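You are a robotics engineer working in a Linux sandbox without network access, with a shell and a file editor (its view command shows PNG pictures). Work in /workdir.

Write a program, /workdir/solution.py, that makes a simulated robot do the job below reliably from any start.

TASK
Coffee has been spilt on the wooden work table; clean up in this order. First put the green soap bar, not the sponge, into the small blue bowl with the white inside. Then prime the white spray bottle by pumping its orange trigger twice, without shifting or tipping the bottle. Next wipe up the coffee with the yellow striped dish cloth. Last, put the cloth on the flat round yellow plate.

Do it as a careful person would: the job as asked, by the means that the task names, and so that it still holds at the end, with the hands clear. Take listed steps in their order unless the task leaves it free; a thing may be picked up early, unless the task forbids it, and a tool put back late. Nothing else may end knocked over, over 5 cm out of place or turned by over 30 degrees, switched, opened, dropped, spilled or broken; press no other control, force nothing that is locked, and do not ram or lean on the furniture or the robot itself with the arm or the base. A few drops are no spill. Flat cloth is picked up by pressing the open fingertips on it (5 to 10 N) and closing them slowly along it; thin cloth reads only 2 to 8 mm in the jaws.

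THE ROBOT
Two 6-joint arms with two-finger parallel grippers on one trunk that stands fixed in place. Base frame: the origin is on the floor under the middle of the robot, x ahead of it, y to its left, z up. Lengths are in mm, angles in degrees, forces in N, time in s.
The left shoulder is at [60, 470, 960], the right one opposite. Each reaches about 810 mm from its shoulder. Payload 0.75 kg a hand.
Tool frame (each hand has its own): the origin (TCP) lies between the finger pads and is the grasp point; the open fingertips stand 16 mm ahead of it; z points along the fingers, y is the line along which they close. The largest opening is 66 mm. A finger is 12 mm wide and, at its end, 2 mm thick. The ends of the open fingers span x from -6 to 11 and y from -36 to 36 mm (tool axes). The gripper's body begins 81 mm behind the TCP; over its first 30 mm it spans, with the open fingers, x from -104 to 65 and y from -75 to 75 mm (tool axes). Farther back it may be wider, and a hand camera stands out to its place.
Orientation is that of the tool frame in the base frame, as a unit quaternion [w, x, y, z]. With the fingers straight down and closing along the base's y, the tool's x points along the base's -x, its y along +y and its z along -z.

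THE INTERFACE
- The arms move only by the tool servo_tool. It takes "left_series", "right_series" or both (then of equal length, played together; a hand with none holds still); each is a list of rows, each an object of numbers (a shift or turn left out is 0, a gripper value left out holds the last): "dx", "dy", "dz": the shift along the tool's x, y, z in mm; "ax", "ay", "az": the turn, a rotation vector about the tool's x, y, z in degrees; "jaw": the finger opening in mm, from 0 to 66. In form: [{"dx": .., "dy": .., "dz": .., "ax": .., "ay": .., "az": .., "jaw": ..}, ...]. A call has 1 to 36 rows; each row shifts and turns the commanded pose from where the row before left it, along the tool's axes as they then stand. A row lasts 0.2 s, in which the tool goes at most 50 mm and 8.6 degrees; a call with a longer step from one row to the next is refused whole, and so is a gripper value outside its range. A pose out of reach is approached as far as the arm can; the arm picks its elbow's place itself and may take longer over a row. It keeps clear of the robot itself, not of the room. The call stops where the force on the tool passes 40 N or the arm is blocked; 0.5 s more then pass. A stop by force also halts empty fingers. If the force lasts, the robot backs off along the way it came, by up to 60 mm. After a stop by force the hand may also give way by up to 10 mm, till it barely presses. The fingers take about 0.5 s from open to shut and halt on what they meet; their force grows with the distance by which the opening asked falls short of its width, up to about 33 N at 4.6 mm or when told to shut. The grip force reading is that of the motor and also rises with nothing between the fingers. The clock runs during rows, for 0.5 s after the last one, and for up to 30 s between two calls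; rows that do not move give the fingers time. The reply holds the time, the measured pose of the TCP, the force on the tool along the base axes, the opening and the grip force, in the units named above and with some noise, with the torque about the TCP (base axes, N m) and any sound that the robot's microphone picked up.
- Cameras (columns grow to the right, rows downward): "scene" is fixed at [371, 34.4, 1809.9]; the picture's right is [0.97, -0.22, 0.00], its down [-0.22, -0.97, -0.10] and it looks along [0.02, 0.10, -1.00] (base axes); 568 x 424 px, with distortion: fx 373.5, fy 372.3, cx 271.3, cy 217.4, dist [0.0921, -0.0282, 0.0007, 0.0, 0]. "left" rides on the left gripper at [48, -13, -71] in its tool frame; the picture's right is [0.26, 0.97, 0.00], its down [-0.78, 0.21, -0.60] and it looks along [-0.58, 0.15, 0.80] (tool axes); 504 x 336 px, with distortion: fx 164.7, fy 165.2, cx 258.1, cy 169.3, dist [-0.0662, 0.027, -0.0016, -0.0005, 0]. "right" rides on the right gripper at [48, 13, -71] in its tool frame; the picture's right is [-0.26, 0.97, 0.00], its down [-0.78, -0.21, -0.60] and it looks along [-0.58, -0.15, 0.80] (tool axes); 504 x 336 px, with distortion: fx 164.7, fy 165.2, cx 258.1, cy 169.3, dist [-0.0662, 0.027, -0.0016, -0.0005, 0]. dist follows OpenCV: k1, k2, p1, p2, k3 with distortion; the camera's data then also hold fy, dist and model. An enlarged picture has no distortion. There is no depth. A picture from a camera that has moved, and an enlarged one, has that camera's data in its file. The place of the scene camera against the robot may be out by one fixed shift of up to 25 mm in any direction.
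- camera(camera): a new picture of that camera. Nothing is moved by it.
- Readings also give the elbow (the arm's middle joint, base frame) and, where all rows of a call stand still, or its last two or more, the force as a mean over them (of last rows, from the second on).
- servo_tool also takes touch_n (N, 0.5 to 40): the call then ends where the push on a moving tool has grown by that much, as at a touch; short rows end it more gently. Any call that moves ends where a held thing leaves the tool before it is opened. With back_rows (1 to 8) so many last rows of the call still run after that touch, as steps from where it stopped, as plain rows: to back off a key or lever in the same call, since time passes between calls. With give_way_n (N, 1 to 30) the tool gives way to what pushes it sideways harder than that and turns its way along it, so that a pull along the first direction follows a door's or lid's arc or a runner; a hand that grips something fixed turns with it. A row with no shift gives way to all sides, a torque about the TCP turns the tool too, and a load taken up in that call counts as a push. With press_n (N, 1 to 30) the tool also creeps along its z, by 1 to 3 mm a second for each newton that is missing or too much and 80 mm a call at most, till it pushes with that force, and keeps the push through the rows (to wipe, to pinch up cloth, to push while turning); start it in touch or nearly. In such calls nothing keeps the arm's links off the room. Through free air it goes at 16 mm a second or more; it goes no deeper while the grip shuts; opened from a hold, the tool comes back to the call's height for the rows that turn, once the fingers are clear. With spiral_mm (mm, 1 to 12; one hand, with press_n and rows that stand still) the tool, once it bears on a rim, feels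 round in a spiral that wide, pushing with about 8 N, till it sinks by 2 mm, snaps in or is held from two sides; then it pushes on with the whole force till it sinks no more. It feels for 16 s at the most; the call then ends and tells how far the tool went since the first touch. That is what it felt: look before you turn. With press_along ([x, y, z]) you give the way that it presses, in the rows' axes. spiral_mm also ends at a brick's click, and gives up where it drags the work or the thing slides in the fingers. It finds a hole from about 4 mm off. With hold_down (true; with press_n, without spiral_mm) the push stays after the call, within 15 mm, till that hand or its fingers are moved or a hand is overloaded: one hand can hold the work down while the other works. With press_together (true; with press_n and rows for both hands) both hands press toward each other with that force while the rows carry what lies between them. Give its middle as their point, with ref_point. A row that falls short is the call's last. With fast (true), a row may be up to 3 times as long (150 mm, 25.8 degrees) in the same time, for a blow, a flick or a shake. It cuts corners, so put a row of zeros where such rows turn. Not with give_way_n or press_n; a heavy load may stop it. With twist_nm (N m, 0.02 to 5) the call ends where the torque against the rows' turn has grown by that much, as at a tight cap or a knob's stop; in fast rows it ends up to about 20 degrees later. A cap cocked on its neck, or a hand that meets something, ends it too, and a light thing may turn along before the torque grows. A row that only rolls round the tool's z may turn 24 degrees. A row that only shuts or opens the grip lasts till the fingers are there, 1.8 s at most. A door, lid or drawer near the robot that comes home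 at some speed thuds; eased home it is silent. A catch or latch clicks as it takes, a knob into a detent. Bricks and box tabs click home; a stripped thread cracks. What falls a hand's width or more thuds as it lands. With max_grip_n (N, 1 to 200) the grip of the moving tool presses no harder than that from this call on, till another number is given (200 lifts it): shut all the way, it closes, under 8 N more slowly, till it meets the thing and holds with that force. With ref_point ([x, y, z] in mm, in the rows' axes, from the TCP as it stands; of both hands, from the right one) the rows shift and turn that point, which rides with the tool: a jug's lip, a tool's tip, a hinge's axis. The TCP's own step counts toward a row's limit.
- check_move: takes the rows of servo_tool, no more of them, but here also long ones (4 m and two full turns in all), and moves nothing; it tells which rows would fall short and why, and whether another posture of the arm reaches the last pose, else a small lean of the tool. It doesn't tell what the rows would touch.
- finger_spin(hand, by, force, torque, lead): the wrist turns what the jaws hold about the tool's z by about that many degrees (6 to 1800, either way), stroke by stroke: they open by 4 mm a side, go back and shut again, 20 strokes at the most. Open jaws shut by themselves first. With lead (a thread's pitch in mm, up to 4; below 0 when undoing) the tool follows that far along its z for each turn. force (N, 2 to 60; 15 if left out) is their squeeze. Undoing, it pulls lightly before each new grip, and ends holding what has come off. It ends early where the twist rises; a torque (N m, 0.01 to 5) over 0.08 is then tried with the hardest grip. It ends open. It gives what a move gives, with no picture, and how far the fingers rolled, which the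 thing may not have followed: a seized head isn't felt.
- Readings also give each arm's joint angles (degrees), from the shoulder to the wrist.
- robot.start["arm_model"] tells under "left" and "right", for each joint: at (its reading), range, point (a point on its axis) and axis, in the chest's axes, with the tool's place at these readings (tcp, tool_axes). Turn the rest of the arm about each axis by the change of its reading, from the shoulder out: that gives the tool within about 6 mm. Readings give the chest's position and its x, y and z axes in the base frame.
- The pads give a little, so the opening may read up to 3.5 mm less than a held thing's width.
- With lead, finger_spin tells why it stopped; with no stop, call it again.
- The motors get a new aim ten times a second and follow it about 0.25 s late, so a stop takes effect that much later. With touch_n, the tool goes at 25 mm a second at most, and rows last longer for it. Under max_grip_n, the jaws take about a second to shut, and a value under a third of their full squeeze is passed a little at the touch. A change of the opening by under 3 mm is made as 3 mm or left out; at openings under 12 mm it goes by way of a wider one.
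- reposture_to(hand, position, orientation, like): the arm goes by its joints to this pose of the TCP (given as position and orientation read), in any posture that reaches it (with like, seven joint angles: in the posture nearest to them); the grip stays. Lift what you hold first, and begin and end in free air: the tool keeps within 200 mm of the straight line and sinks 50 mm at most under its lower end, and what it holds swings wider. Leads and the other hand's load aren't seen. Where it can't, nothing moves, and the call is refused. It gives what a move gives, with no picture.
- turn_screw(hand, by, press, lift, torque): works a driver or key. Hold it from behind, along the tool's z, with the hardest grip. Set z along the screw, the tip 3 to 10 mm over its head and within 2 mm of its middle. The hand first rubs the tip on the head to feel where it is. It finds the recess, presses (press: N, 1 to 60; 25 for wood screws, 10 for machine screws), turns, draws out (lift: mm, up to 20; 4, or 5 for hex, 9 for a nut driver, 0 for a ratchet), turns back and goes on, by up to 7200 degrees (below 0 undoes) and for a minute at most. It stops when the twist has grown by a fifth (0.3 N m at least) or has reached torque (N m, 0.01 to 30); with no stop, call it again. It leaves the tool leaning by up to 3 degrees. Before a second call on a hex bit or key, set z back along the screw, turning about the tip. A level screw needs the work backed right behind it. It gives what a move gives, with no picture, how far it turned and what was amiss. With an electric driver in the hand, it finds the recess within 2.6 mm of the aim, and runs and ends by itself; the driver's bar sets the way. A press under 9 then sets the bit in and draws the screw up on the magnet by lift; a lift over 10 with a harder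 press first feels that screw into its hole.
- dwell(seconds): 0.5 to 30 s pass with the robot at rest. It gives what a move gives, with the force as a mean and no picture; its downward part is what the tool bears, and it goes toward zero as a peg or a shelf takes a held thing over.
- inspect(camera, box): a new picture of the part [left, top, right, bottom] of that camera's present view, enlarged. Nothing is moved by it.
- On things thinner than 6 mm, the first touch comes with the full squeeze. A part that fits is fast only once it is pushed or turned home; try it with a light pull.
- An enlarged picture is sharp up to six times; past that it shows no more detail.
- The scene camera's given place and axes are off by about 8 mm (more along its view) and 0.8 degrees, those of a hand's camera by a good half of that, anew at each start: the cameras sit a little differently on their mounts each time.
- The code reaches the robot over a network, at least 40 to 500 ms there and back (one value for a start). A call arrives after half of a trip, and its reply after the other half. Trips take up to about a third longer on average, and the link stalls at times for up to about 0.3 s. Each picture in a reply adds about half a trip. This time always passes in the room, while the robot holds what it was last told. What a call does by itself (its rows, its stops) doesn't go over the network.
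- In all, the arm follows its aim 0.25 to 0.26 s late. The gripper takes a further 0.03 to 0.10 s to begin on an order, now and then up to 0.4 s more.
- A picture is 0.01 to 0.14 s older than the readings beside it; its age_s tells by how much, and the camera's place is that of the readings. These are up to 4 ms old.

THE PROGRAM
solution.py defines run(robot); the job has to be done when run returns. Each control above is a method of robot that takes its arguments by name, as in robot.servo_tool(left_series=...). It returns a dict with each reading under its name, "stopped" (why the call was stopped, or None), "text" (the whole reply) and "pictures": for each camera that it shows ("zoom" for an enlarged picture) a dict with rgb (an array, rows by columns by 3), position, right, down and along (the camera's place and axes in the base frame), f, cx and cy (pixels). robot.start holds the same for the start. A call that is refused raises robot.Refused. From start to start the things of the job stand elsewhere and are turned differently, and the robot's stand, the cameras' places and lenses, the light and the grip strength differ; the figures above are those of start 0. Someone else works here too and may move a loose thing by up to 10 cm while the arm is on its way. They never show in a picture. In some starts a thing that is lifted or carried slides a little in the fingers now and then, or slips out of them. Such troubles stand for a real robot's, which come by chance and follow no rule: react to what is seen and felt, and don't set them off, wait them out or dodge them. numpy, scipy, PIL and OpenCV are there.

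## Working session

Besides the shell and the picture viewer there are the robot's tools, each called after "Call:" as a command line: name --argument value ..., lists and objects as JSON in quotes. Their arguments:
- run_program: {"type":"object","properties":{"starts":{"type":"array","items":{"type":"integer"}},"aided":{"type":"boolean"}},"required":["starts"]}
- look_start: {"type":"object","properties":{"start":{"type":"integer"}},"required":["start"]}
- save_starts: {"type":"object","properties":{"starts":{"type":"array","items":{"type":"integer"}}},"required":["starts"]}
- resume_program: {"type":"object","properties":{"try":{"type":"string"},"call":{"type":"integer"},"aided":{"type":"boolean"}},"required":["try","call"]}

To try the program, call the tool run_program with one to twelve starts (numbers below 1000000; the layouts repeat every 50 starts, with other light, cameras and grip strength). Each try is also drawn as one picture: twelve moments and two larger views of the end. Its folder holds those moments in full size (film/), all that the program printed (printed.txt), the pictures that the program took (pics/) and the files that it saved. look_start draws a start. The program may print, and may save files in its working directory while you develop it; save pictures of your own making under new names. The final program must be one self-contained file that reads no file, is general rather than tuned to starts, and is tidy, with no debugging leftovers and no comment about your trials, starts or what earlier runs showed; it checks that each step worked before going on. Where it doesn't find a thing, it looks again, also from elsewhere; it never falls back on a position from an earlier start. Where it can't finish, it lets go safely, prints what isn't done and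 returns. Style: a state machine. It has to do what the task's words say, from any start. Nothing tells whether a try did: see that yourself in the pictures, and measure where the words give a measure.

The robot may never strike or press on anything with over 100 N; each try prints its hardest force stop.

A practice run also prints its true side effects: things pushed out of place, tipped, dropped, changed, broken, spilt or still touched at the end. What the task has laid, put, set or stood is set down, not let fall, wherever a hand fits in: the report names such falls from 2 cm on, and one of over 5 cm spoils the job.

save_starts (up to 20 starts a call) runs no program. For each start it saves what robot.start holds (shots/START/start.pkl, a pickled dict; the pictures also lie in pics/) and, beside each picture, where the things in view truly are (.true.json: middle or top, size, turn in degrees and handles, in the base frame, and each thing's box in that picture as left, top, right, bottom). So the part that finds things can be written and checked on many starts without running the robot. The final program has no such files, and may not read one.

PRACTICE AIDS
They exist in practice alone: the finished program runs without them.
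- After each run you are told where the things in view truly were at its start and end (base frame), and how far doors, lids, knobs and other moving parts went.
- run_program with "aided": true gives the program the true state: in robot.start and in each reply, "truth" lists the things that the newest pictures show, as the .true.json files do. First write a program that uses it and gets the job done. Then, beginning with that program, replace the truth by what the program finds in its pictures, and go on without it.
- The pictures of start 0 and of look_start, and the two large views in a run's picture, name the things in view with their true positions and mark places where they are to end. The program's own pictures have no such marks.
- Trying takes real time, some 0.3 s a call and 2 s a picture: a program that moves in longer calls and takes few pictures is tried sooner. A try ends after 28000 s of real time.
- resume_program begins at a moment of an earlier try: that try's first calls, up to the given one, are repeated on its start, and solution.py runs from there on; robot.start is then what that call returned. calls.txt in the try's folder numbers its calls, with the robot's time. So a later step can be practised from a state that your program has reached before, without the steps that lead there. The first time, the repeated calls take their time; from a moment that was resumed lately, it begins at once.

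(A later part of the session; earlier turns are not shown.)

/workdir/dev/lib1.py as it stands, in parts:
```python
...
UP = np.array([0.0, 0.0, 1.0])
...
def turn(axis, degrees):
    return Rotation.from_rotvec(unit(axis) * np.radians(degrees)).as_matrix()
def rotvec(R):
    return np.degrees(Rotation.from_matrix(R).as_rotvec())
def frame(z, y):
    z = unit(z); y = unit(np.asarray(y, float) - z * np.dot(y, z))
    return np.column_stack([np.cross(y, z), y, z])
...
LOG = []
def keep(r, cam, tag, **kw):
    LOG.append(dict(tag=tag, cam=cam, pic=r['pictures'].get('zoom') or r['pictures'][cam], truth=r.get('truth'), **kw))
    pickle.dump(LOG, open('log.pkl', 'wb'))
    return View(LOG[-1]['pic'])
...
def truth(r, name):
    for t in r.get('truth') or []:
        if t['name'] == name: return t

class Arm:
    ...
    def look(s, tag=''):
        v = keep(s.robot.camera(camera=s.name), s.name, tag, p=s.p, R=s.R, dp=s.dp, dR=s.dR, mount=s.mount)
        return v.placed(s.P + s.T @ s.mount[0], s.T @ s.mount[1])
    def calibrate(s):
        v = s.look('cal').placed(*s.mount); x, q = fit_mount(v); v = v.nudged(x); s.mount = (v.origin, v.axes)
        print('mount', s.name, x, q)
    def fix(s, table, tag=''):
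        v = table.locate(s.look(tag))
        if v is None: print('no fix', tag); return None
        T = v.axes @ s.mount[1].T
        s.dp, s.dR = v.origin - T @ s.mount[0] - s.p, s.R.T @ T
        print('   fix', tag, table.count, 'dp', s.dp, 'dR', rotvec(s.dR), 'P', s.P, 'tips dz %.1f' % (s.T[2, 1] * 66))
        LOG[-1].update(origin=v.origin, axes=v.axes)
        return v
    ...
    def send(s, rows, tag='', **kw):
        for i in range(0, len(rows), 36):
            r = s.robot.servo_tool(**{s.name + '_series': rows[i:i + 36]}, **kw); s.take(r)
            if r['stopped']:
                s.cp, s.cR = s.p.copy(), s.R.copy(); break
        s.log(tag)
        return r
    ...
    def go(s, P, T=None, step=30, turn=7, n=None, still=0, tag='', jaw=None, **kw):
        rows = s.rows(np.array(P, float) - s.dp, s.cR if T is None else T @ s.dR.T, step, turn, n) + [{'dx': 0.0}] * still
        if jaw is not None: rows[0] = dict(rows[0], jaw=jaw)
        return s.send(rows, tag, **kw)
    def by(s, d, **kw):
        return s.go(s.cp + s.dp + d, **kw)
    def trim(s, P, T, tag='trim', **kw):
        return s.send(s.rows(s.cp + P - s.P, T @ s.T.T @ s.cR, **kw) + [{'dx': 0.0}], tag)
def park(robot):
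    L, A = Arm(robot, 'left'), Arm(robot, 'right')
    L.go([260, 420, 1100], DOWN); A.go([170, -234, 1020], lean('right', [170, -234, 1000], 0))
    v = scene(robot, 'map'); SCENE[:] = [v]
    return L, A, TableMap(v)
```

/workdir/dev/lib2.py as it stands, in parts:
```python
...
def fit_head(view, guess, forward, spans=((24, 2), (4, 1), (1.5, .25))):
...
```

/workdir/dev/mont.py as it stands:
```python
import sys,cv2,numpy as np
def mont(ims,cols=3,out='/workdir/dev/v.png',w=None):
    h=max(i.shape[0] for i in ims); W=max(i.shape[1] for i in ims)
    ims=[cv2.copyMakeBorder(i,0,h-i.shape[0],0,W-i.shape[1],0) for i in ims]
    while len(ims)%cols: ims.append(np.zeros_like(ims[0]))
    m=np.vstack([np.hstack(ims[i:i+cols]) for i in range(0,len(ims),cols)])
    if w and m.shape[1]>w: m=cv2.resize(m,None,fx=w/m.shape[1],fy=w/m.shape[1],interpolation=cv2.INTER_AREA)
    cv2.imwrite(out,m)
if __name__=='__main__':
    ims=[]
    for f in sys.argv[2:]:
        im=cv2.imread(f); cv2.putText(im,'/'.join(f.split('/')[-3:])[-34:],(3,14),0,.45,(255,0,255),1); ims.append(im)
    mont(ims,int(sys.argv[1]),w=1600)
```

Call:
run_program --starts '[0]' --aided true

```text
start 0: the program ran to its end; ended at 63 s after 48 calls; force stops 0; side effects: spray is still touched; picture: runs/011_start0/film.png
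truly, at the start (base frame, mm): olive oil soap bar middle [520.0, 370.0, 884.0], turned -90.0 degrees; grater bowl top [436.0, 196.0, 867.0], turned 9.0 degrees; spray bottle trigger middle [590.0, 131.0, 1085.0], turned to -0.0 degrees (shut 0.0, open 20.0); dish cloth middle [510.0, -117.0, 862.0], its own corners [[398.0, -67.0, 861.0], [399.0, -68.0, 863.0], [614.0, -63.0, 863.0], [616.0, -61.0, 861.0]], 54% lying open; side plate middle [520.0, 370.0, 869.0], turned -90.0 degrees; small blue bowl middle [436.0, 196.0, 891.0], turned 9.0 degrees; spray bottle middle [590.0, 167.0, 995.0], turned 90.0 degrees; almond middle [497.0, 566.0, 875.0], turned 64.0 degrees; almond middle [465.0, 583.0, 875.0], turned 95.0 degrees; work table right drawer middle [590.0, 145.0, 731.0], slid to 0.0 (shut 0.0, open 340.0); almond middle [530.0, 568.0, 875.0], turned 74.0 degrees; almond middle [472.0, 612.0, 875.0], turned -21.0 degrees
truly, at the end (base frame, mm): olive oil soap bar middle [520.0, 370.0, 884.0], turned -90.0 degrees; grater bowl top [436.0, 196.0, 867.0], turned 9.0 degrees; spray bottle trigger middle [530.0, 136.0, 1083.0], turned to -0.0 degrees (shut 0.0, open 20.0); dish cloth middle [510.0, -117.0, 862.0], its own corners [[398.0, -67.0, 861.0], [399.0, -68.0, 863.0], [614.0, -63.0, 863.0], [616.0, -61.0, 861.0]], 54% lying open; side plate middle [520.0, 370.0, 869.0], turned -90.0 degrees; spray bottle middle [550.0, 176.0, 997.0], turned 89.0 degrees; small blue bowl middle [436.0, 196.0, 891.0], turned 9.0 degrees; sponge middle [770.0, 190.0, 876.0]; citrus press ram middle [790.0, 20.0, 1177.0], slid to -0.0 (shut 0.0, open 75.0); almond cracker lever middle [790.0, 342.0, 1104.0], turned to -75.0 degrees (shut -75.0, open 3.0); work table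 right drawer middle [590.0, 145.0, 731.0], slid to 0.0 (shut 0.0, open 340.0); tomato jar middle [486.0, -389.0, 902.0], turned -87.0 degrees; citrus press lever middle [743.0, 63.0, 1380.0], turned to -0.0 degrees (shut 0.0, open 100.0); tomato jar middle [485.0, -517.0, 902.0], turned -110.0 degrees; almond middle [530.0, 568.0, 875.0], turned 74.0 degrees
truly, parts that move: spray bottle trigger turns from 0 (shut) to 20 (open) degrees: -0 at the start, -0 to 19.7 on the way, -0 at the end; work table right drawer slides from 0 (shut) to 340 (open) mm: 0 at the start, 0 to 0 on the way, 0 at the end; almond cracker lever turns from -75 (shut) to 3 (open) degrees: -75 at the start, -75 to -75 on the way, -75 at the end; citrus press ram slides from 0 (shut) to 75 (open) mm: -0 at the start, -0 to -0 on the way, -0 at the end; citrus press lever turns from 0 (shut) to 100 (open) degrees: -0 at the start, -0 to -0 on the way, -0 at the end
-14.5] rot=[ 0.3  1.1 -0.5] F=[ 14.2 -15.   -2.1] q=[  42.   26.   92. -120.   48.  -50.] jaw=47.2 g=8.4 
   err [ 0.3 -1.8 -7.6]
       46 ([589.0, 168.0, 996.0], 92.0, 1) (13.8, [[590.0, 133.0, 1079.0]])
  52.1 l jaw 50 P=[ 601.8  171.3 1057.8] e=[  2.   -3.3 -22.3] rot=[1.2 1.8 0. ] F=[ 13.6 -12.2  -7.4] q=[  42.   26.   92. -119.   48.  -51.] jaw=49.7 g=7.6 
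   err [ 1.   2.9 -7.8]
       50 ([589.0, 170.0, 996.0], 93.0, 1) (18.7, [[591.0, 137.0, 1079.0]])
  54.2 l jaw 54 P=[ 600.8  170.2 1058.4] e=[  2.    0.5 -29.6] rot=[1.6 2.6 0.3] F=[ -2.    2.4 -13.3] q=[  42.   26.   92. -116.   48.  -54.] jaw=47.2 g=10.0 
   err [-0.   3.8 -7.2]
       54 ([587.0, 173.0, 996.0], 93.0, 1) (1.9, [[589.0, 132.0, 1081.0]])
  56.4 l jaw 58 P=[ 599.5  162.3 1068.9] e=[  0.7  -1.6 -26.3] rot=[0.7 2.6 0.3] F=[-4.9  7.  -5.8] q=[  43.   26.   90. -114.   47.  -56.] jaw=59.1 g=5.5 
   err [-1.3 -2.1  3.3]
       58 ([586.0, 169.0, 995.0], 93.0, 0) (-0.0, [[588.0, 126.0, 1080.0]])
  58.0 l jaw 62 P=[ 599.9  161.6 1070.8] e=[ -0.3  -2.4 -21.1] rot=[-0.3  2.4  0.3] F=[ -6.3   5.4 -10.2] q=[  43.   26.   90. -114.   47.  -55.] jaw=61.9 g=0.0 
   err [-0.9 -0.8  5.2]
       62 ([584.0, 171.0, 995.0], 92.0, 1) (-0.0, [[586.0, 126.0, 1080.0]])
  59.8 l jaw 66 P=[ 600.3  161.3 1073.1] e=[ -0.8  -3.4 -13.6] rot=[-1.  2. -0.] F=[-4.   2.5 -6. ] q=[  43.   26.   90. -115.   47.  -54.] jaw=65.8 g=0.0 
   err [-0.5 -1.1  7.5]
       66 ([583.0, 175.0, 996.0], 91.0, 2) (-0.0, [[586.0, 128.0, 1080.0]])
t: 59.8
left_position: [592.1, 154.6, 1073.7]
left_orientation: [0.016, 0.711, 0.0, 0.703]
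left_wrist_force: [-4.0, 2.5, -6.0]
left_torque: [-0.34, 0.16, -0.15]
left_opening: 65.8
left_finger_force: 0.0
left_joint angles: [43.1, 25.8, 0.0, 89.5, -114.9, 47.4, -53.9]
left_elbow: [195.0, 344.1, 1203.9]
right_position: [169.4, -233.4, 1018.8]
right_orientation: [0.0, -0.534, 0.845, 0.001]
right_wrist_force: [-1.3, -1.2, -0.2]
right_torque: [0.1, -0.11, 0.0]
right_opening: 66.1
right_finger_force: 0.1
right_joint angles: [65.2, -18.0, 0.0, 116.7, 0.1, 81.3, 0.5]
right_elbow: [45.0, -502.9, 1263.9]
left joints allow a turn about the tool's z of: [120.0, -230.0]
chest position: [-0.1, 0.0, 960.0]
chest axes: [[1.0, 0.0, -0.0001], [0.0, 1.0, 0.0], [0.0001, 0.0, 1.0]]
  62.3 l  P=[ 546.8  163.1 1068.5] e=[  5.7  -1.6 -18.2] rot=[0.5 1.5 0.3] F=[ 16.3 -14.7  -7.4] q=[  48.   20.  100. -115.   54.  -52.] jaw=65.8 g=0.1 
       out ([550.0, 176.0, 997.0], 89.0, 13) (-0.0, [[531.0, 129.0, 1078.0]])
```

```bash
cd /workdir && head -52 runs/011_start0/printed.txt | cut -c1-200; python3 dev/mont.py 3 $(ls runs/011_start0/pics/*left.png | sed -n '6p;7p;9p;14p;17p;21p')
```

```text
   2.1 l  P=[ 263.9  416.5 1101.7] e=[ 3.9 -3.5  1.7] rot=[-0.2  0.   0.1] F=[11.9 -4.   7.5] q=[ 14. -27. 108.   0.  99.  15.] jaw=66.1 g=0.1 
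   4.9 r  P=[ 170.7 -232.1 1017.7] e=[ 0.7  1.9 -2.3] rot=[-0.3  0.1 -0.6] F=[ 6.1 11.2  4.6] q=[ 65. -17. 116.   0.  81.   1.] jaw=66.1 g=0.1 
mount left [-10.    3.5   5.7   0.   -0.3  -0.1] 0.9558823529411765
  10.6 l  P=[ 417.9  171.2 1103. ] e=[-2.1  1.2  6. ] rot=[-0.9 -0.1  0.3] F=[ 0.4 -2.4  5.7] q=[  62.    4.  116. -105.   67.   35.] jaw=66.1 g=0.1 
  14.2 l  P=[ 437.1  156.7 1068. ] e=[-2.9  1.7  1. ] rot=[-0.5 -0.1  0. ] F=[-7.6 12.9  0.4] q=[  60.   11.  115. -108.   66.  -50.] jaw=66.1 g=0.1 
   fix  231 dp [5.1 7.2 0.1] dR [ 0.4 -1.   3.8] P [ 442.2  163.9 1068.1] tips dz -3.8
head [ 605.9  176.3 1072.3] 0.5238183
  17.7 l  P=[ 513.9  162.1 1068. ] e=[-2.   0.8  2.7] rot=[-0.   0.2  0.2] F=[-11.   11.2   0.7] q=[  52.   18.  105. -114.   59.  -46.] jaw=66.1 g=0.0 
   fix  225 dp [ 6.9  8.9 -0.3] dR [ 0.2 -1.   3.5] P [ 515.7  163.8 1067.6] tips dz 0.3
head [ 602.9  177.7 1071.9] 0.50378144
  20.6 l trim P=[ 536.7  163.5 1065.5] e=[-3.2  1.6  3.3] rot=[-0.2  0.4  0. ] F=[-12.9  12.1   0.7] q=[  49.   20.  102. -116.   57.  -46.] jaw=66.1 g=0.0 
  21.9 l trim P=[ 553.1  162.1 1065.6] e=[-3.  1.  4.] rot=[-0.4 -0.1  0. ] F=[-13.1  11.5   0.1] q=[  48.   22.   98. -116.   56.  -47.] jaw=66.1 g=0.0 
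   fix  187 dp [10.5  9.   1.5] dR [ 0.3 -1.8  3.6] P [ 556.7  162.2 1067.4] tips dz 0.2
head [ 604.9  177.3 1072.6] 0.48542947
  24.6 l trim P=[ 562.3  162.1 1064.8] e=[-3.5  0.8  3.2] rot=[-0.2  0.3  0.2] F=[-13.3  10.7   1.5] q=[  47.   23.   98. -117.   55.  -47.] jaw=66.1 g=0.0 
   err [-0.5 -0.2 -0.8] [0.3 0.4 0.2]
  25.8 l trim P=[ 569.9  162.1 1065.1] e=[-3.5  0.6  2.7] rot=[-0.1  0.3  0.3] F=[-13.1  11.7   1.9] q=[  47.   24.   96. -118.   55.  -46.] jaw=66.1 g=0.1 
   err [ 0.1 -0.2 -0.5] [ 0.  -0.   0.1]
  27.1 l trim P=[ 576.8  162.5 1065.8] e=[-2.5  0.8  2.9] rot=[-0.3  0.4  0.1] F=[-14.5  12.2  -0.2] q=[  46.   25.   95. -118.   54.  -46.] jaw=66.1 g=0.0 
   err [1.  0.2 0.2] [-0.1  0.1 -0.2]
   fix  166 dp [9.5 8.5 0.4] dR [ 0.4 -1.5  3.8] P [ 575.8  162.  1064.7] tips dz -0.1
head [ 603.4  176.7 1072.3] 0.44707966
  29.7 l trim P=[ 580.8  162.1 1065.4] e=[-3.6  0.6  2.6] rot=[-0.4  0.2  0. ] F=[-13.7  11.9   0.9] q=[  45.   25.   94. -118.   53.  -46.] jaw=66.1 g=0.0 
   err [-1.1 -0.2 -0.2] [-0.1 -0.2 -0.1]
  31.0 l trim P=[ 589.7  162.2 1066. ] e=[-2.8  0.4  3. ] rot=[-0.2 -0.   0. ] F=[-14.4  12.4   0.2] q=[  44.   26.   92. -118.   52.  -47.] jaw=66.1 g=0.1 
   err [ 0.8 -0.1  0.4] [ 0.2 -0.2 -0. ]
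  32.2 l trim P=[ 595.1  162.2 1065.5] e=[-2.6  0.3  2.9] rot=[-0.1  0.2 -0.1] F=[-15.3  12.9   0.8] q=[  44.   27.   91. -118.   51.  -48.] jaw=66.1 g=0.0 
   err [ 0.2 -0.1 -0.1] [ 0.1  0.2 -0.1]
  33.5 l trim P=[ 600.9  162.6 1063.9] e=[-2.6  0.6  1.2] rot=[-0.1  0.5 -0.1] F=[-14.5  12.7   1. ] q=[  44.   28.   90. -118.   50.  -48.] jaw=66.1 g=0.1 
   err [-0.   0.3 -1.7] [-0.   0.3 -0. ]
       in ([590.0, 167.0, 995.0], 90.0, 0) (-0.0, [[590.0, 124.0, 1080.0]])
   fix  103 dp [ 8.2  6.7 -0.6] dR [ 0.1 -0.6  4.2] P [ 599.6  160.8 1062.9] tips dz -0.4
head [ 600.7  175.7 1072. ] 0.3968939
  36.6 l jaw 62 P=[ 601.9  161.1 1063.5] e=[-1.5 -0.7 -0.9] rot=[ 0.   0.3 -0.1] F=[-10.1   7.   -0.8] q=[  43.   28.   90. -118.   50.  -48.] jaw=61.9 g=0.1 
   err [ 1.1 -1.3 -2.1]
       62 ([590.0, 168.0, 995.0], 90.0, 0) (-0.0, [[590.0, 124.0, 1080.0]])
  39.0 l jaw 58 P=[ 602.2  161.7 1061.7] e=[0. 0. 0.] rot=[0. 0. 0.] F=[-3.5  3.6 -0.6] q=[  43.   28.   90. -118.   50.  -48.] jaw=58.8 g=2.1 stopped in row 2 (left hand): the held thing left the too
   err [ 1.4 -2.7 -3.9]
       58 ([590.0, 167.0, 995.0], 91.0, 1) (1.3, [[590.0, 125.0, 1081.0]])
  41.7 l jaw 54 P=[ 603.   163.3 1059.6] e=[0. 0. 0.] rot=[0. 0. 0.] F=[ 0.9 -0.9  0.8] q=[  43.   28.   90. -119.   50.  -49.] jaw=47.6 g=10.4 stopped in row 2 (left hand): the held thing left the to
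   err [ 2.2 -3.1 -6. ]
       54 ([590.0, 167.0, 995.0], 93.0, 1) (3.7, [[591.0, 126.0, 1080.0]])
  43.7 l jaw 50 P=[ 601.5  163.2 1059.2] e=[0. 0. 0.] rot=[0. 0. 0.] F=[ 0.6 -0.6  0.5] q=[  43.   28.   91. -120.   50.  -49.] jaw=49.7 g=8.2 stopped in row 2 (left hand): the held thing left the too
   err [ 0.7 -5.2 -6.4]
       50 ([589.0, 165.0, 995.0], 93.0, 0) (11.8, [[590.0, 128.0, 1079.0]])
  45.3 l jaw 46 P=[ 601.1  164.6 1058.9] e=[0. 0. 0.] rot=[0. 0. 0.] F=[-8.4  8.6 -1.4] q=[  43.   27.   92. -120.   50.  -49.] jaw=44.8 g=10.7 stopped in row 2 (left hand): the held thing left the to
   err [ 0.3 -4.8 -6.7]
       46 ([589.0, 164.0, 995.0], 93.0, 0) (18.3, [[590.0, 130.0, 1078.0]])
  47.6 l jaw 42 P=[ 601.6  164.9 1058.7] e=[ 0.8 -4.5 -6.9] rot=[ 0.1  0.2 -0.1] F=[ 13.5 -15.3  -1.9] q=[  43.   27.   92. -120.   50.  -49.] jaw=43.8 g=10.6 
   err [ 0.8 -4.5 -6.9]
       42 ([589.0, 164.0, 995.0], 93.0, 0) (19.7, [[590.0, 131.0, 1078.0]])
  49.8 l jaw 46 P=[ 601.1  167.6 1058. ] e=[  1.   -6.3 -14.5] rot=[ 0.3  1.1 -0.5] F=[ 14.2 -15.   -2.1] q=[  42.   26.   92. -120.   48.  -50.] jaw=47.2 g=8.4 
```

View /workdir/dev/v.png

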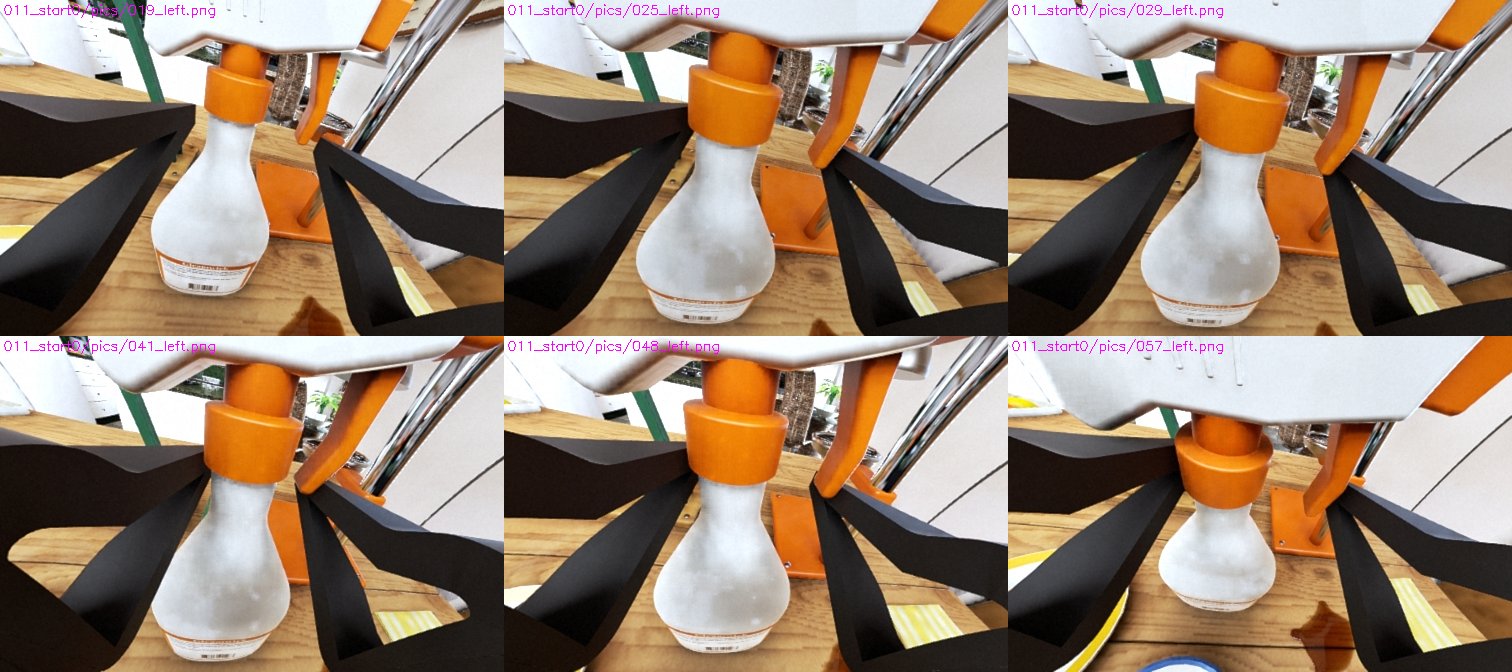

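```bash
cd /workdir && cat > dev/e6.py <<'E'
def state(robot, tag):
    r = robot.camera(camera='left'); keep(r, 'left', tag)
    b, t = truth(r, 'spray bottle'), truth(r, 'spray bottle trigger')
    print('      ', tag, b and (b['centre'], b['yaw'], b['tilt']), t and (t['now'], t['handles']))
def run(robot):
    L, A, M = park(robot)
    L.calibrate()
    f = np.array([0, -1., 0]); ax = np.array([1., 0, 0])
    c = np.array(truth(LOG[0], 'spray bottle')['centre']) + [0, 3, 72]
    H = frame(ax, f)
    L.go(c - 170 * ax + [0, 0, 30], frame(ax, UP)); L.go(c - 150 * ax + 15 * f, H, still=1)
    v = L.fix(M); c, q = fit_head(v, c + L.dp, f); print('head', c, q)
    goal = lambda back: c + 15 * f - 8 * UP - back * ax
    L.go(goal(90), H, still=1)
    L.trim(goal(65), H); L.trim(goal(50), H); v = L.fix(M); c, q = fit_head(v, c, f, ((4, 1), (1.5, .25))); print('head', c, q)
    for b in (42, 35, 29, 23, 16, 10, 5):
        L.trim(goal(b), H)
    print('   err', L.P - goal(b), rotvec(L.T @ H.T))
    state(robot, 'in')
    def swing(mm, jaw, **kw):
        wrist = L.cp - 199.7 * L.cR[:, 2]; R = turn(UP, np.degrees(mm / 199.7)) @ L.cR
        rows = L.rows(wrist + 199.7 * R[:, 2], R, n=1); rows[0]['jaw'] = jaw
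        r = L.send(rows + [{'dx': 0.}] * 3, f'jaw {jaw}', **kw); print('   err', L.P - goal(5)); state(robot, jaw); state(robot, jaw)
        print([l for l in r['text'].split('\n') if not l.startswith(('left', 'right', 'chest'))])
    for i in range(2):
        swing(10, 0, max_grip_n=30); swing(-10, 66)
    v = L.look(); print('head', c, fit_head(v, c, f, ((4, 1), (1.5, .25))))
    for i in range(4):
        L.by(-8 * ax); print('   err', L.P - goal(5)); state(robot, 'out')
E
cat dev/lib1.py dev/lib2.py dev/e6.py > solution.py
```

```text
(no output)
```

Call:
run_program --starts '[0,33,12]' --aided true

```text
start 0: the program ran to its end; ended at 47 s after 40 calls; force stops 0; side effects: none; picture: runs/012_start0/film.png
truly, at the start (base frame, mm): olive oil soap bar middle [520.0, 370.0, 884.0], turned -90.0 degrees; grater bowl top [436.0, 196.0, 867.0], turned 9.0 degrees; spray bottle trigger middle [590.0, 131.0, 1085.0], turned to -0.0 degrees (shut 0.0, open 20.0); dish cloth middle [510.0, -117.0, 862.0], its own corners [[398.0, -67.0, 861.0], [399.0, -68.0, 863.0], [614.0, -63.0, 863.0], [616.0, -61.0, 861.0]], 54% lying open; side plate middle [520.0, 370.0, 869.0], turned -90.0 degrees; small blue bowl middle [436.0, 196.0, 891.0], turned 9.0 degrees; spray bottle middle [590.0, 167.0, 995.0], turned 90.0 degrees; almond middle [497.0, 566.0, 875.0], turned 64.0 degrees; almond middle [465.0, 583.0, 875.0], turned 95.0 degrees; work table right drawer middle [590.0, 145.0, 731.0], slid to 0.0 (shut 0.0, open 340.0); almond middle [530.0, 568.0, 875.0], turned 74.0 degrees; almond middle [472.0, 612.0, 875.0], turned -21.0 degrees
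truly, at the end (base frame, mm): olive oil soap bar middle [520.0, 370.0, 884.0], turned -90.0 degrees; grater bowl top [436.0, 196.0, 867.0], turned 9.0 degrees; spray bottle trigger middle [594.0, 125.0, 1085.0], turned to -0.0 degrees (shut 0.0, open 20.0); dish cloth middle [510.0, -117.0, 862.0], its own corners [[398.0, -67.0, 861.0], [399.0, -68.0, 863.0], [614.0, -63.0, 863.0], [616.0, -61.0, 861.0]], 54% lying open; side plate middle [520.0, 370.0, 869.0], turned -90.0 degrees; spray bottle middle [591.0, 162.0, 995.0], turned 94.0 degrees; small blue bowl middle [436.0, 196.0, 891.0], turned 9.0 degrees; sponge middle [770.0, 190.0, 876.0]; citrus press ram middle [790.0, 20.0, 1177.0], slid to -0.0 (shut 0.0, open 75.0); almond cracker lever middle [790.0, 342.0, 1104.0], turned to -75.0 degrees (shut -75.0, open 3.0); work table right drawer middle [590.0, 145.0, 731.0], slid to 0.0 (shut 0.0, open 340.0); tomato jar middle [486.0, -389.0, 902.0], turned -87.0 degrees; citrus press lever middle [743.0, 63.0, 1380.0], turned to -0.0 degrees (shut 0.0, open 100.0); tomato jar middle [485.0, -517.0, 902.0], turned -110.0 degrees; almond middle [530.0, 568.0, 875.0], turned 74.0 degrees; almond middle [497.0, 566.0, 875.0], turned 64.0 degrees
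truly, parts that move: spray bottle trigger turns from 0 (shut) to 20 (open) degrees: -0 at the start, -0 to 20 on the way, -0 at the end; work table right drawer slides from 0 (shut) to 340 (open) mm: 0 at the start, 0 to 0 on the way, 0 at the end; almond cracker lever turns from -75 (shut) to 3 (open) degrees: -75 at the start, -75 to -75 on the way, -75 at the end; citrus press ram slides from 0 (shut) to 75 (open) mm: -0 at the start, -0 to -0 on the way, -0 at the end; citrus press lever turns from 0 (shut) to 100 (open) degrees: -0 at the start, -0 to -0 on the way, -0 at the end
063.6] e=[-0.9 -0.5  0.7] rot=[ 0.6  0.2 -0.1] F=[-7.9  8.7  1.7] q=[  44.   28.   90. -116.   53.  -50.] jaw=45.1 g=31.4  heard=click
   err [ 2.1  8.6 -1. ]
       0 ([590.0, 166.0, 996.0], 94.0, 2) (20.0, [[592.0, 136.0, 1080.0]])
       0 ([590.0, 166.0, 996.0], 94.0, 2) (20.0, [[592.0, 136.0, 1080.0]])
['t: 31.9', 'heard: click']
  34.5 l jaw 66 P=[ 600.5  161.5 1062.7] e=[-1.7  0.1 -0.2] rot=[0.  0.5 0.2] F=[-4.7  3.5  0.9] q=[  44.   28.   90. -118.   51.  -48.] jaw=66.1 g=0.1 
   err [ 1.5 -0.8 -1.9]
       66 ([589.0, 163.0, 995.0], 94.0, 1) (-0.0, [[591.0, 120.0, 1081.0]])
       66 ([589.0, 163.0, 995.0], 94.0, 1) (-0.0, [[591.0, 120.0, 1081.0]])
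['t: 34.5']
  37.0 l jaw 0 P=[ 601.4  170.6 1062.8] e=[-0.6 -0.8 -0.1] rot=[ 0.5  0.2 -0. ] F=[-3.5  4.6  2.1] q=[  44.   28.   90. -116.   53.  -50.] jaw=44.1 g=30.9  heard=click
   err [ 2.4  8.3 -1.8]
       0 ([590.0, 165.0, 996.0], 95.0, 2) (20.0, [[591.0, 135.0, 1081.0]])
       0 ([590.0, 165.0, 996.0], 95.0, 2) (20.0, [[591.0, 135.0, 1081.0]])
['t: 37.0', 'heard: click']
  39.4 l jaw 66 P=[ 601.3  161.3 1061.8] e=[-0.9 -0.1 -1.1] rot=[-0.   0.5  0.3] F=[-6.   4.8  0.8] q=[  44.   28.   90. -118.   51.  -48.] jaw=66.1 g=0.0 
   err [ 2.3 -1.  -2.8]
       66 ([589.0, 162.0, 995.0], 95.0, 1) (-0.0, [[592.0, 119.0, 1081.0]])
       66 ([590.0, 162.0, 995.0], 95.0, 1) (-0.0, [[592.0, 119.0, 1081.0]])
['t: 39.4']
head [ 603.9  177.2 1072.6] (array([ 603. ,  173.6, 1072.2]), np.float32(0.30103818))
  41.9 l  P=[ 595.8  160.8 1054.3] e=[ 1.6 -0.6 -8.6] rot=[0.3 0.8 0.3] F=[11.4 -9.3 -0.5] q=[  44.   28.   91. -118.   52.  -47.] jaw=66.1 g=0.0 
   err [ -3.2  -1.5 -10.3]
       out ([591.0, 162.0, 995.0], 94.0, 0) (-0.0, [[594.0, 118.0, 1080.0]])
  43.4 l  P=[ 588.4  160.3 1043.8] e=[  2.2  -1.1 -19.1] rot=[0.9 1.4 0.3] F=[ 14.9 -14.8  -5.3] q=[  45.   28.   93. -118.   53.  -47.] jaw=66.1 g=0.1 
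   err [-10.6  -2.  -20.8]
       out ([591.0, 162.0, 995.0], 94.0, 0) (-0.0, [[594.0, 118.0, 1080.0]])
  44.9 l  P=[ 581.6  160.2 1044.2] e=[  3.4  -1.2 -18.7] rot=[1.  1.4 0.4] F=[ 15.4 -13.3  -5. ] q=[  46.   27.   94. -118.   53.  -46.] jaw=66.1 g=0.1 
   err [-17.4  -2.1 -20.4]
       out ([591.0, 162.0, 995.0], 94.0, 0) (-0.0, [[594.0, 118.0, 1080.0]])
  46.4 l  P=[ 573.3  160.3 1044.3] e=[  3.1  -1.1 -18.6] rot=[1.2 1.3 0.2] F=[ 14.7 -13.6  -5.6] q=[  46.   26.   96. -118.   54.  -46.] jaw=66.1 g=0.0 
   err [-25.7  -2.  -20.3]
       out ([591.0, 162.0, 995.0], 94.0, 0) (-0.0, [[594.0, 118.0, 1080.0]])

start 33: the program crashed; ended at 7 s after 4 calls; force stops 0; side effects: none; picture: runs/012_start33/film.png
truly, at the start (base frame, mm): olive oil soap bar middle [570.0, 370.0, 884.0], turned -90.0 degrees; grater bowl top [487.0, 193.0, 867.0], turned -5.0 degrees; spray bottle trigger middle [640.0, 131.0, 1085.0], turned to -0.0 degrees (shut 0.0, open 20.0); dish cloth middle [560.0, -117.0, 862.0], its own corners [[448.0, -67.0, 861.0], [449.0, -68.0, 863.0], [664.0, -63.0, 863.0], [666.0, -62.0, 861.0]], 54% lying open; side plate middle [570.0, 370.0, 869.0], turned -90.0 degrees; small blue bowl middle [487.0, 193.0, 891.0], turned -5.0 degrees; almond middle [522.0, 612.0, 875.0], turned -21.0 degrees; almond middle [515.0, 583.0, 875.0], turned 95.0 degrees; green olive middle [524.0, 800.0, 876.0], turned 32.0 degrees; almond middle [540.0, 643.0, 875.0], turned -145.0 degrees; green olive middle [543.0, 773.0, 876.0], turned -25.0 degrees; spray bottle middle [640.0, 167.0, 995.0], turned 90.0 degrees; almond middle [559.0, 609.0, 875.0], turned -54.0 degrees; almond middle [547.0, 566.0, 875.0], turned 64.0 degrees; green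 olive middle [551.0, 813.0, 876.0], turned 83.0 degrees; almond dish middle [560.0, 600.0, 877.0], turned 90.0 degrees
truly, at the end (base frame, mm): olive oil soap bar middle [570.0, 370.0, 884.0], turned -90.0 degrees; grater bowl top [487.0, 193.0, 867.0], turned -5.0 degrees; spray bottle trigger middle [640.0, 131.0, 1085.0], turned to -0.0 degrees (shut 0.0, open 20.0); dish cloth middle [560.0, -117.0, 862.0], its own corners [[448.0, -67.0, 861.0], [449.0, -68.0, 863.0], [664.0, -63.0, 863.0], [666.0, -62.0, 861.0]], 54% lying open; side plate middle [570.0, 370.0, 869.0], turned -90.0 degrees; almond middle [515.0, 583.0, 875.0], turned 95.0 degrees; small blue bowl middle [487.0, 193.0, 891.0], turned -5.0 degrees; almond middle [547.0, 566.0, 875.0], turned 64.0 degrees; almond middle [522.0, 612.0, 875.0], turned -21.0 degrees; almond middle [580.0, 567.0, 875.0], turned 74.0 degrees; almond middle [559.0, 609.0, 875.0], turned -54.0 degrees; almond dish middle [560.0, 600.0, 877.0], turned 90.0 degrees; tomato jar middle [536.0, -389.0, 902.0], turned -87.0 degrees; almond middle [540.0, 643.0, 875.0], turned -145.0 degrees; almond middle [592.0, 616.0, 875.0], turned 12.0 degrees
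truly, parts that move: spray bottle trigger turns from 0 (shut) to 20 (open) degrees: -0 at the start, -0 to -0 on the way, -0 at the end
   2.8 l  P=[ 257.3  420.4 1098.2] e=[-2.7  0.4 -1.8] rot=[0.6 0.5 0. ] F=[-8.   3.4 -7.1] q=[ 14. -29. 110.  -0.  99.  14.] jaw=65.9 g=0.0 
   5.6 r  P=[ 172.2 -232.6 1019.6] e=[ 2.2  1.4 -0.4] rot=[-0.1 -0.1 -0.6] F=[ 6.4 11.7  6.4] q=[ 65. -18. 116.  -0.  82.   0.] jaw=65.9 g=0.0 
mount left [-4.3  0.3  9.9 -0.2 -0.1 -0.7] 0.9705882352941176
Traceback (most recent call last):
  File "solution.py", line 264, in run
    c = np.array(truth(LOG[0], 'spray bottle')['centre']) + [0, 3, 72]
                 ~~~~~~~~~~~~~~~~~~~~~~~~~~~~~^^^^^^^^^^
TypeError: 'NoneType' object is not subscriptable

start 12: the program crashed; ended at 6 s after 4 calls; force stops 0; side effects: none; picture: runs/012_start12/film.png
truly, at the start (base frame, mm): olive oil soap bar middle [470.0, 270.0, 884.0], turned -90.0 degrees; grater bowl top [397.0, 47.0, 867.0], turned -180.0 degrees; spray bottle trigger middle [540.0, 31.0, 1085.0], turned to -0.0 degrees (shut 0.0, open 20.0); dish cloth middle [460.0, -217.0, 862.0], its own corners [[348.0, -167.0, 861.0], [349.0, -168.0, 863.0], [564.0, -163.0, 863.0], [566.0, -161.0, 861.0]], 54% lying open; side plate middle [470.0, 270.0, 869.0], turned -90.0 degrees; small blue bowl middle [397.0, 47.0, 891.0], turned -180.0 degrees; spray bottle middle [540.0, 67.0, 995.0], turned 90.0 degrees; almond middle [447.0, 466.0, 875.0], turned 64.0 degrees
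truly, at the end (base frame, mm): olive oil soap bar middle [470.0, 270.0, 884.0], turned -90.0 degrees; grater bowl top [397.0, 47.0, 867.0], turned -180.0 degrees; spray bottle trigger middle [540.0, 31.0, 1085.0], turned to -0.0 degrees (shut 0.0, open 20.0); dish cloth middle [460.0, -217.0, 862.0], its own corners [[348.0, -167.0, 861.0], [349.0, -168.0, 863.0], [564.0, -163.0, 863.0], [566.0, -161.0, 861.0]], 54% lying open; side plate middle [470.0, 270.0, 869.0], turned -90.0 degrees; almond middle [415.0, 483.0, 875.0], turned 95.0 degrees; almond middle [422.0, 512.0, 875.0], turned -21.0 degrees; almond middle [447.0, 466.0, 875.0], turned 64.0 degrees; almond middle [459.0, 509.0, 875.0], turned -54.0 degrees; almond middle [440.0, 543.0, 875.0], turned -145.0 degrees; almond dish middle [460.0, 500.0, 877.0], turned 90.0 degrees; almond middle [480.0, 468.0, 875.0], turned 74.0 degrees; almond middle [492.0, 516.0, 875.0], turned 12.0 degrees; almond middle [479.0, 543.0, 875.0], turned -180.0 degrees; small blue bowl middle [397.0, 47.0, 891.0], turned -180.0 degrees; green olive middle [464.0, 689.0, 876.0], turned -47.0 degrees
truly, parts that move: spray bottle trigger turns from 0 (shut) to 20 (open) degrees: -0 at the start, -0 to -0 on the way, -0 at the end
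   2.8 l  P=[ 263.7  419.7 1098.7] e=[ 3.7 -0.3 -1.3] rot=[-0.6 -0.1 -0.2] F=[10.4 -2.8  7.3] q=[ 13. -28. 109.   1.  98.  13.] jaw=66.0 g=0.1 
   5.3 r  P=[ 171.5 -233.1 1018.6] e=[ 1.5  0.9 -1.4] rot=[-0.5  0.1 -0.5] F=[ 6.7 11.3  5.6] q=[ 65. -17. 116.  -0.  82.   0.] jaw=66.0 g=0.1 
mount left [ 5.1 -3.7 -7.3 -0.4  0.7  0.2] 0.9852941176470589
Traceback (most recent call last):
  File "solution.py", line 264, in run
    c = np.array(truth(LOG[0], 'spray bottle')['centre']) + [0, 3, 72]
                 ~~~~~~~~~~~~~~~~~~~~~~~~~~~~~^^^^^^^^^^
TypeError: 'NoneType' object is not subscriptable
```

```bash
cd /workdir && python3 dev/mont.py 2 runs/012_start33/pics/003_scene.png runs/012_start33/pics/00[45]_left.png runs/012_start12/pics/003_scene.png runs/012_start12/pics/00[45]_left.png; head -24 runs/012_start0/printed.txt | tail -9 | cut -c1-200
```

```text
  26.1 l trim P=[ 580.3  160.7 1064. ] e=[-3.4 -0.4  2.7] rot=[-0.1  0.2 -0.1] F=[-13.6  11.8   0.3] q=[  46.   25.   94. -118.   53.  -47.] jaw=66.1 g=0.1 
  27.4 l trim P=[ 588.1  162.6 1064.4] e=[-3.3 -0.   2.6] rot=[-0.1  0.2 -0. ] F=[-14.5  12.8   1.5] q=[  45.   26.   93. -118.   52.  -47.] jaw=66.1 g=0.1 
  28.6 l trim P=[ 594.1  163.2 1063.7] e=[-3.2  0.9  1.7] rot=[-0.2  0.1  0.3] F=[-15.7  12.    1.4] q=[  44.   27.   91. -118.   52.  -47.] jaw=66.1 g=0.1 
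  29.8 l trim P=[ 599.8  161.7 1064. ] e=[-2.4  0.3  1.1] rot=[-0.4  0.   0.2] F=[-14.9  12.4   1.3] q=[  44.   28.   90. -118.   51.  -48.] jaw=66.1 g=0.2 
   err [ 0.8 -0.6 -0.6] [-0.1 -0.1 -0.1]
       in ([590.0, 167.0, 995.0], 90.0, 0) (-0.0, [[590.0, 124.0, 1080.0]])
  31.9 l jaw 0 P=[ 601.1  170.9 1063.6] e=[-0.9 -0.5  0.7] rot=[ 0.6  0.2 -0.1] F=[-7.9  8.7  1.7] q=[  44.   28.   90. -116.   53.  -50.] jaw=45.1 g=31.4  heard=click
   err [ 2.1  8.6 -1. ]
       0 ([590.0, 166.0, 996.0], 94.0, 2) (20.0, [[592.0, 136.0, 1080.0]])[ WARN:0@0.006] global loadsave.cpp:275 findDecoder imread_('runs/012_start33/pics/003_scene.png'): can't open/read file: check file path/integrity
[ WARN:0@0.011] global loadsave.cpp:275 findDecoder imread_('runs/012_start12/pics/003_scene.png'): can't open/read file: check file path/integrity
Traceback (most recent call last):
  File "/workdir/dev/mont.py", line 13, in <module>
    mont(ims,int(sys.argv[1]),w=1600)
    ~~~~^^^^^^^^^^^^^^^^^^^^^^^^^^^^^
  File "/workdir/dev/mont.py", line 3, in mont
    h=max(i.shape[0] for i in ims); W=max(i.shape[1] for i in ims)
  File "/workdir/dev/mont.py", line 3, in <genexpr>
    h=max(i.shape[0] for i in ims); W=max(i.shape[1] for i in ims)
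          ^^^^^^^
AttributeError: 'NoneType' object has no attribute 'shape'
```

View /workdir/dev/v.png

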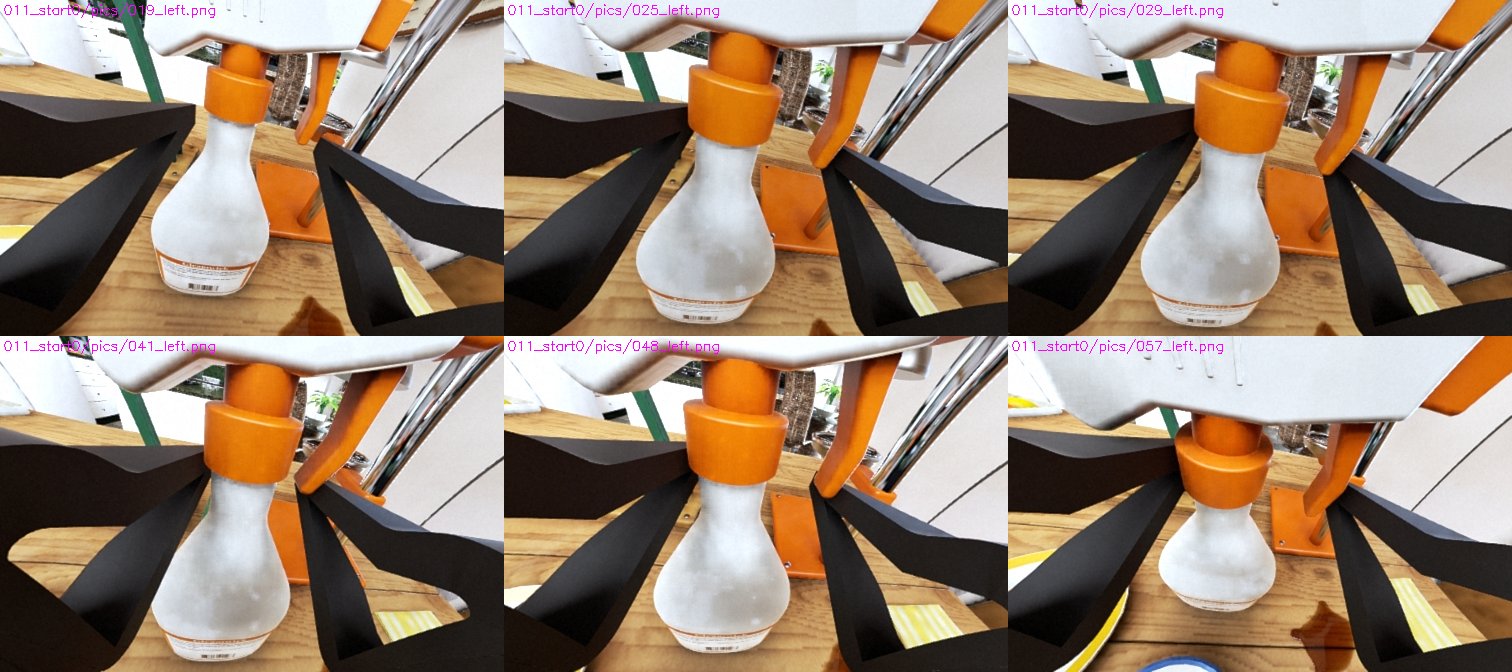

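```bash
cd /workdir && python3 dev/mont.py 2 $(ls runs/012_start33/pics/*.png | tail -2) $(ls runs/012_start12/pics/*.png | tail -2)
```

```text
(no output)
```

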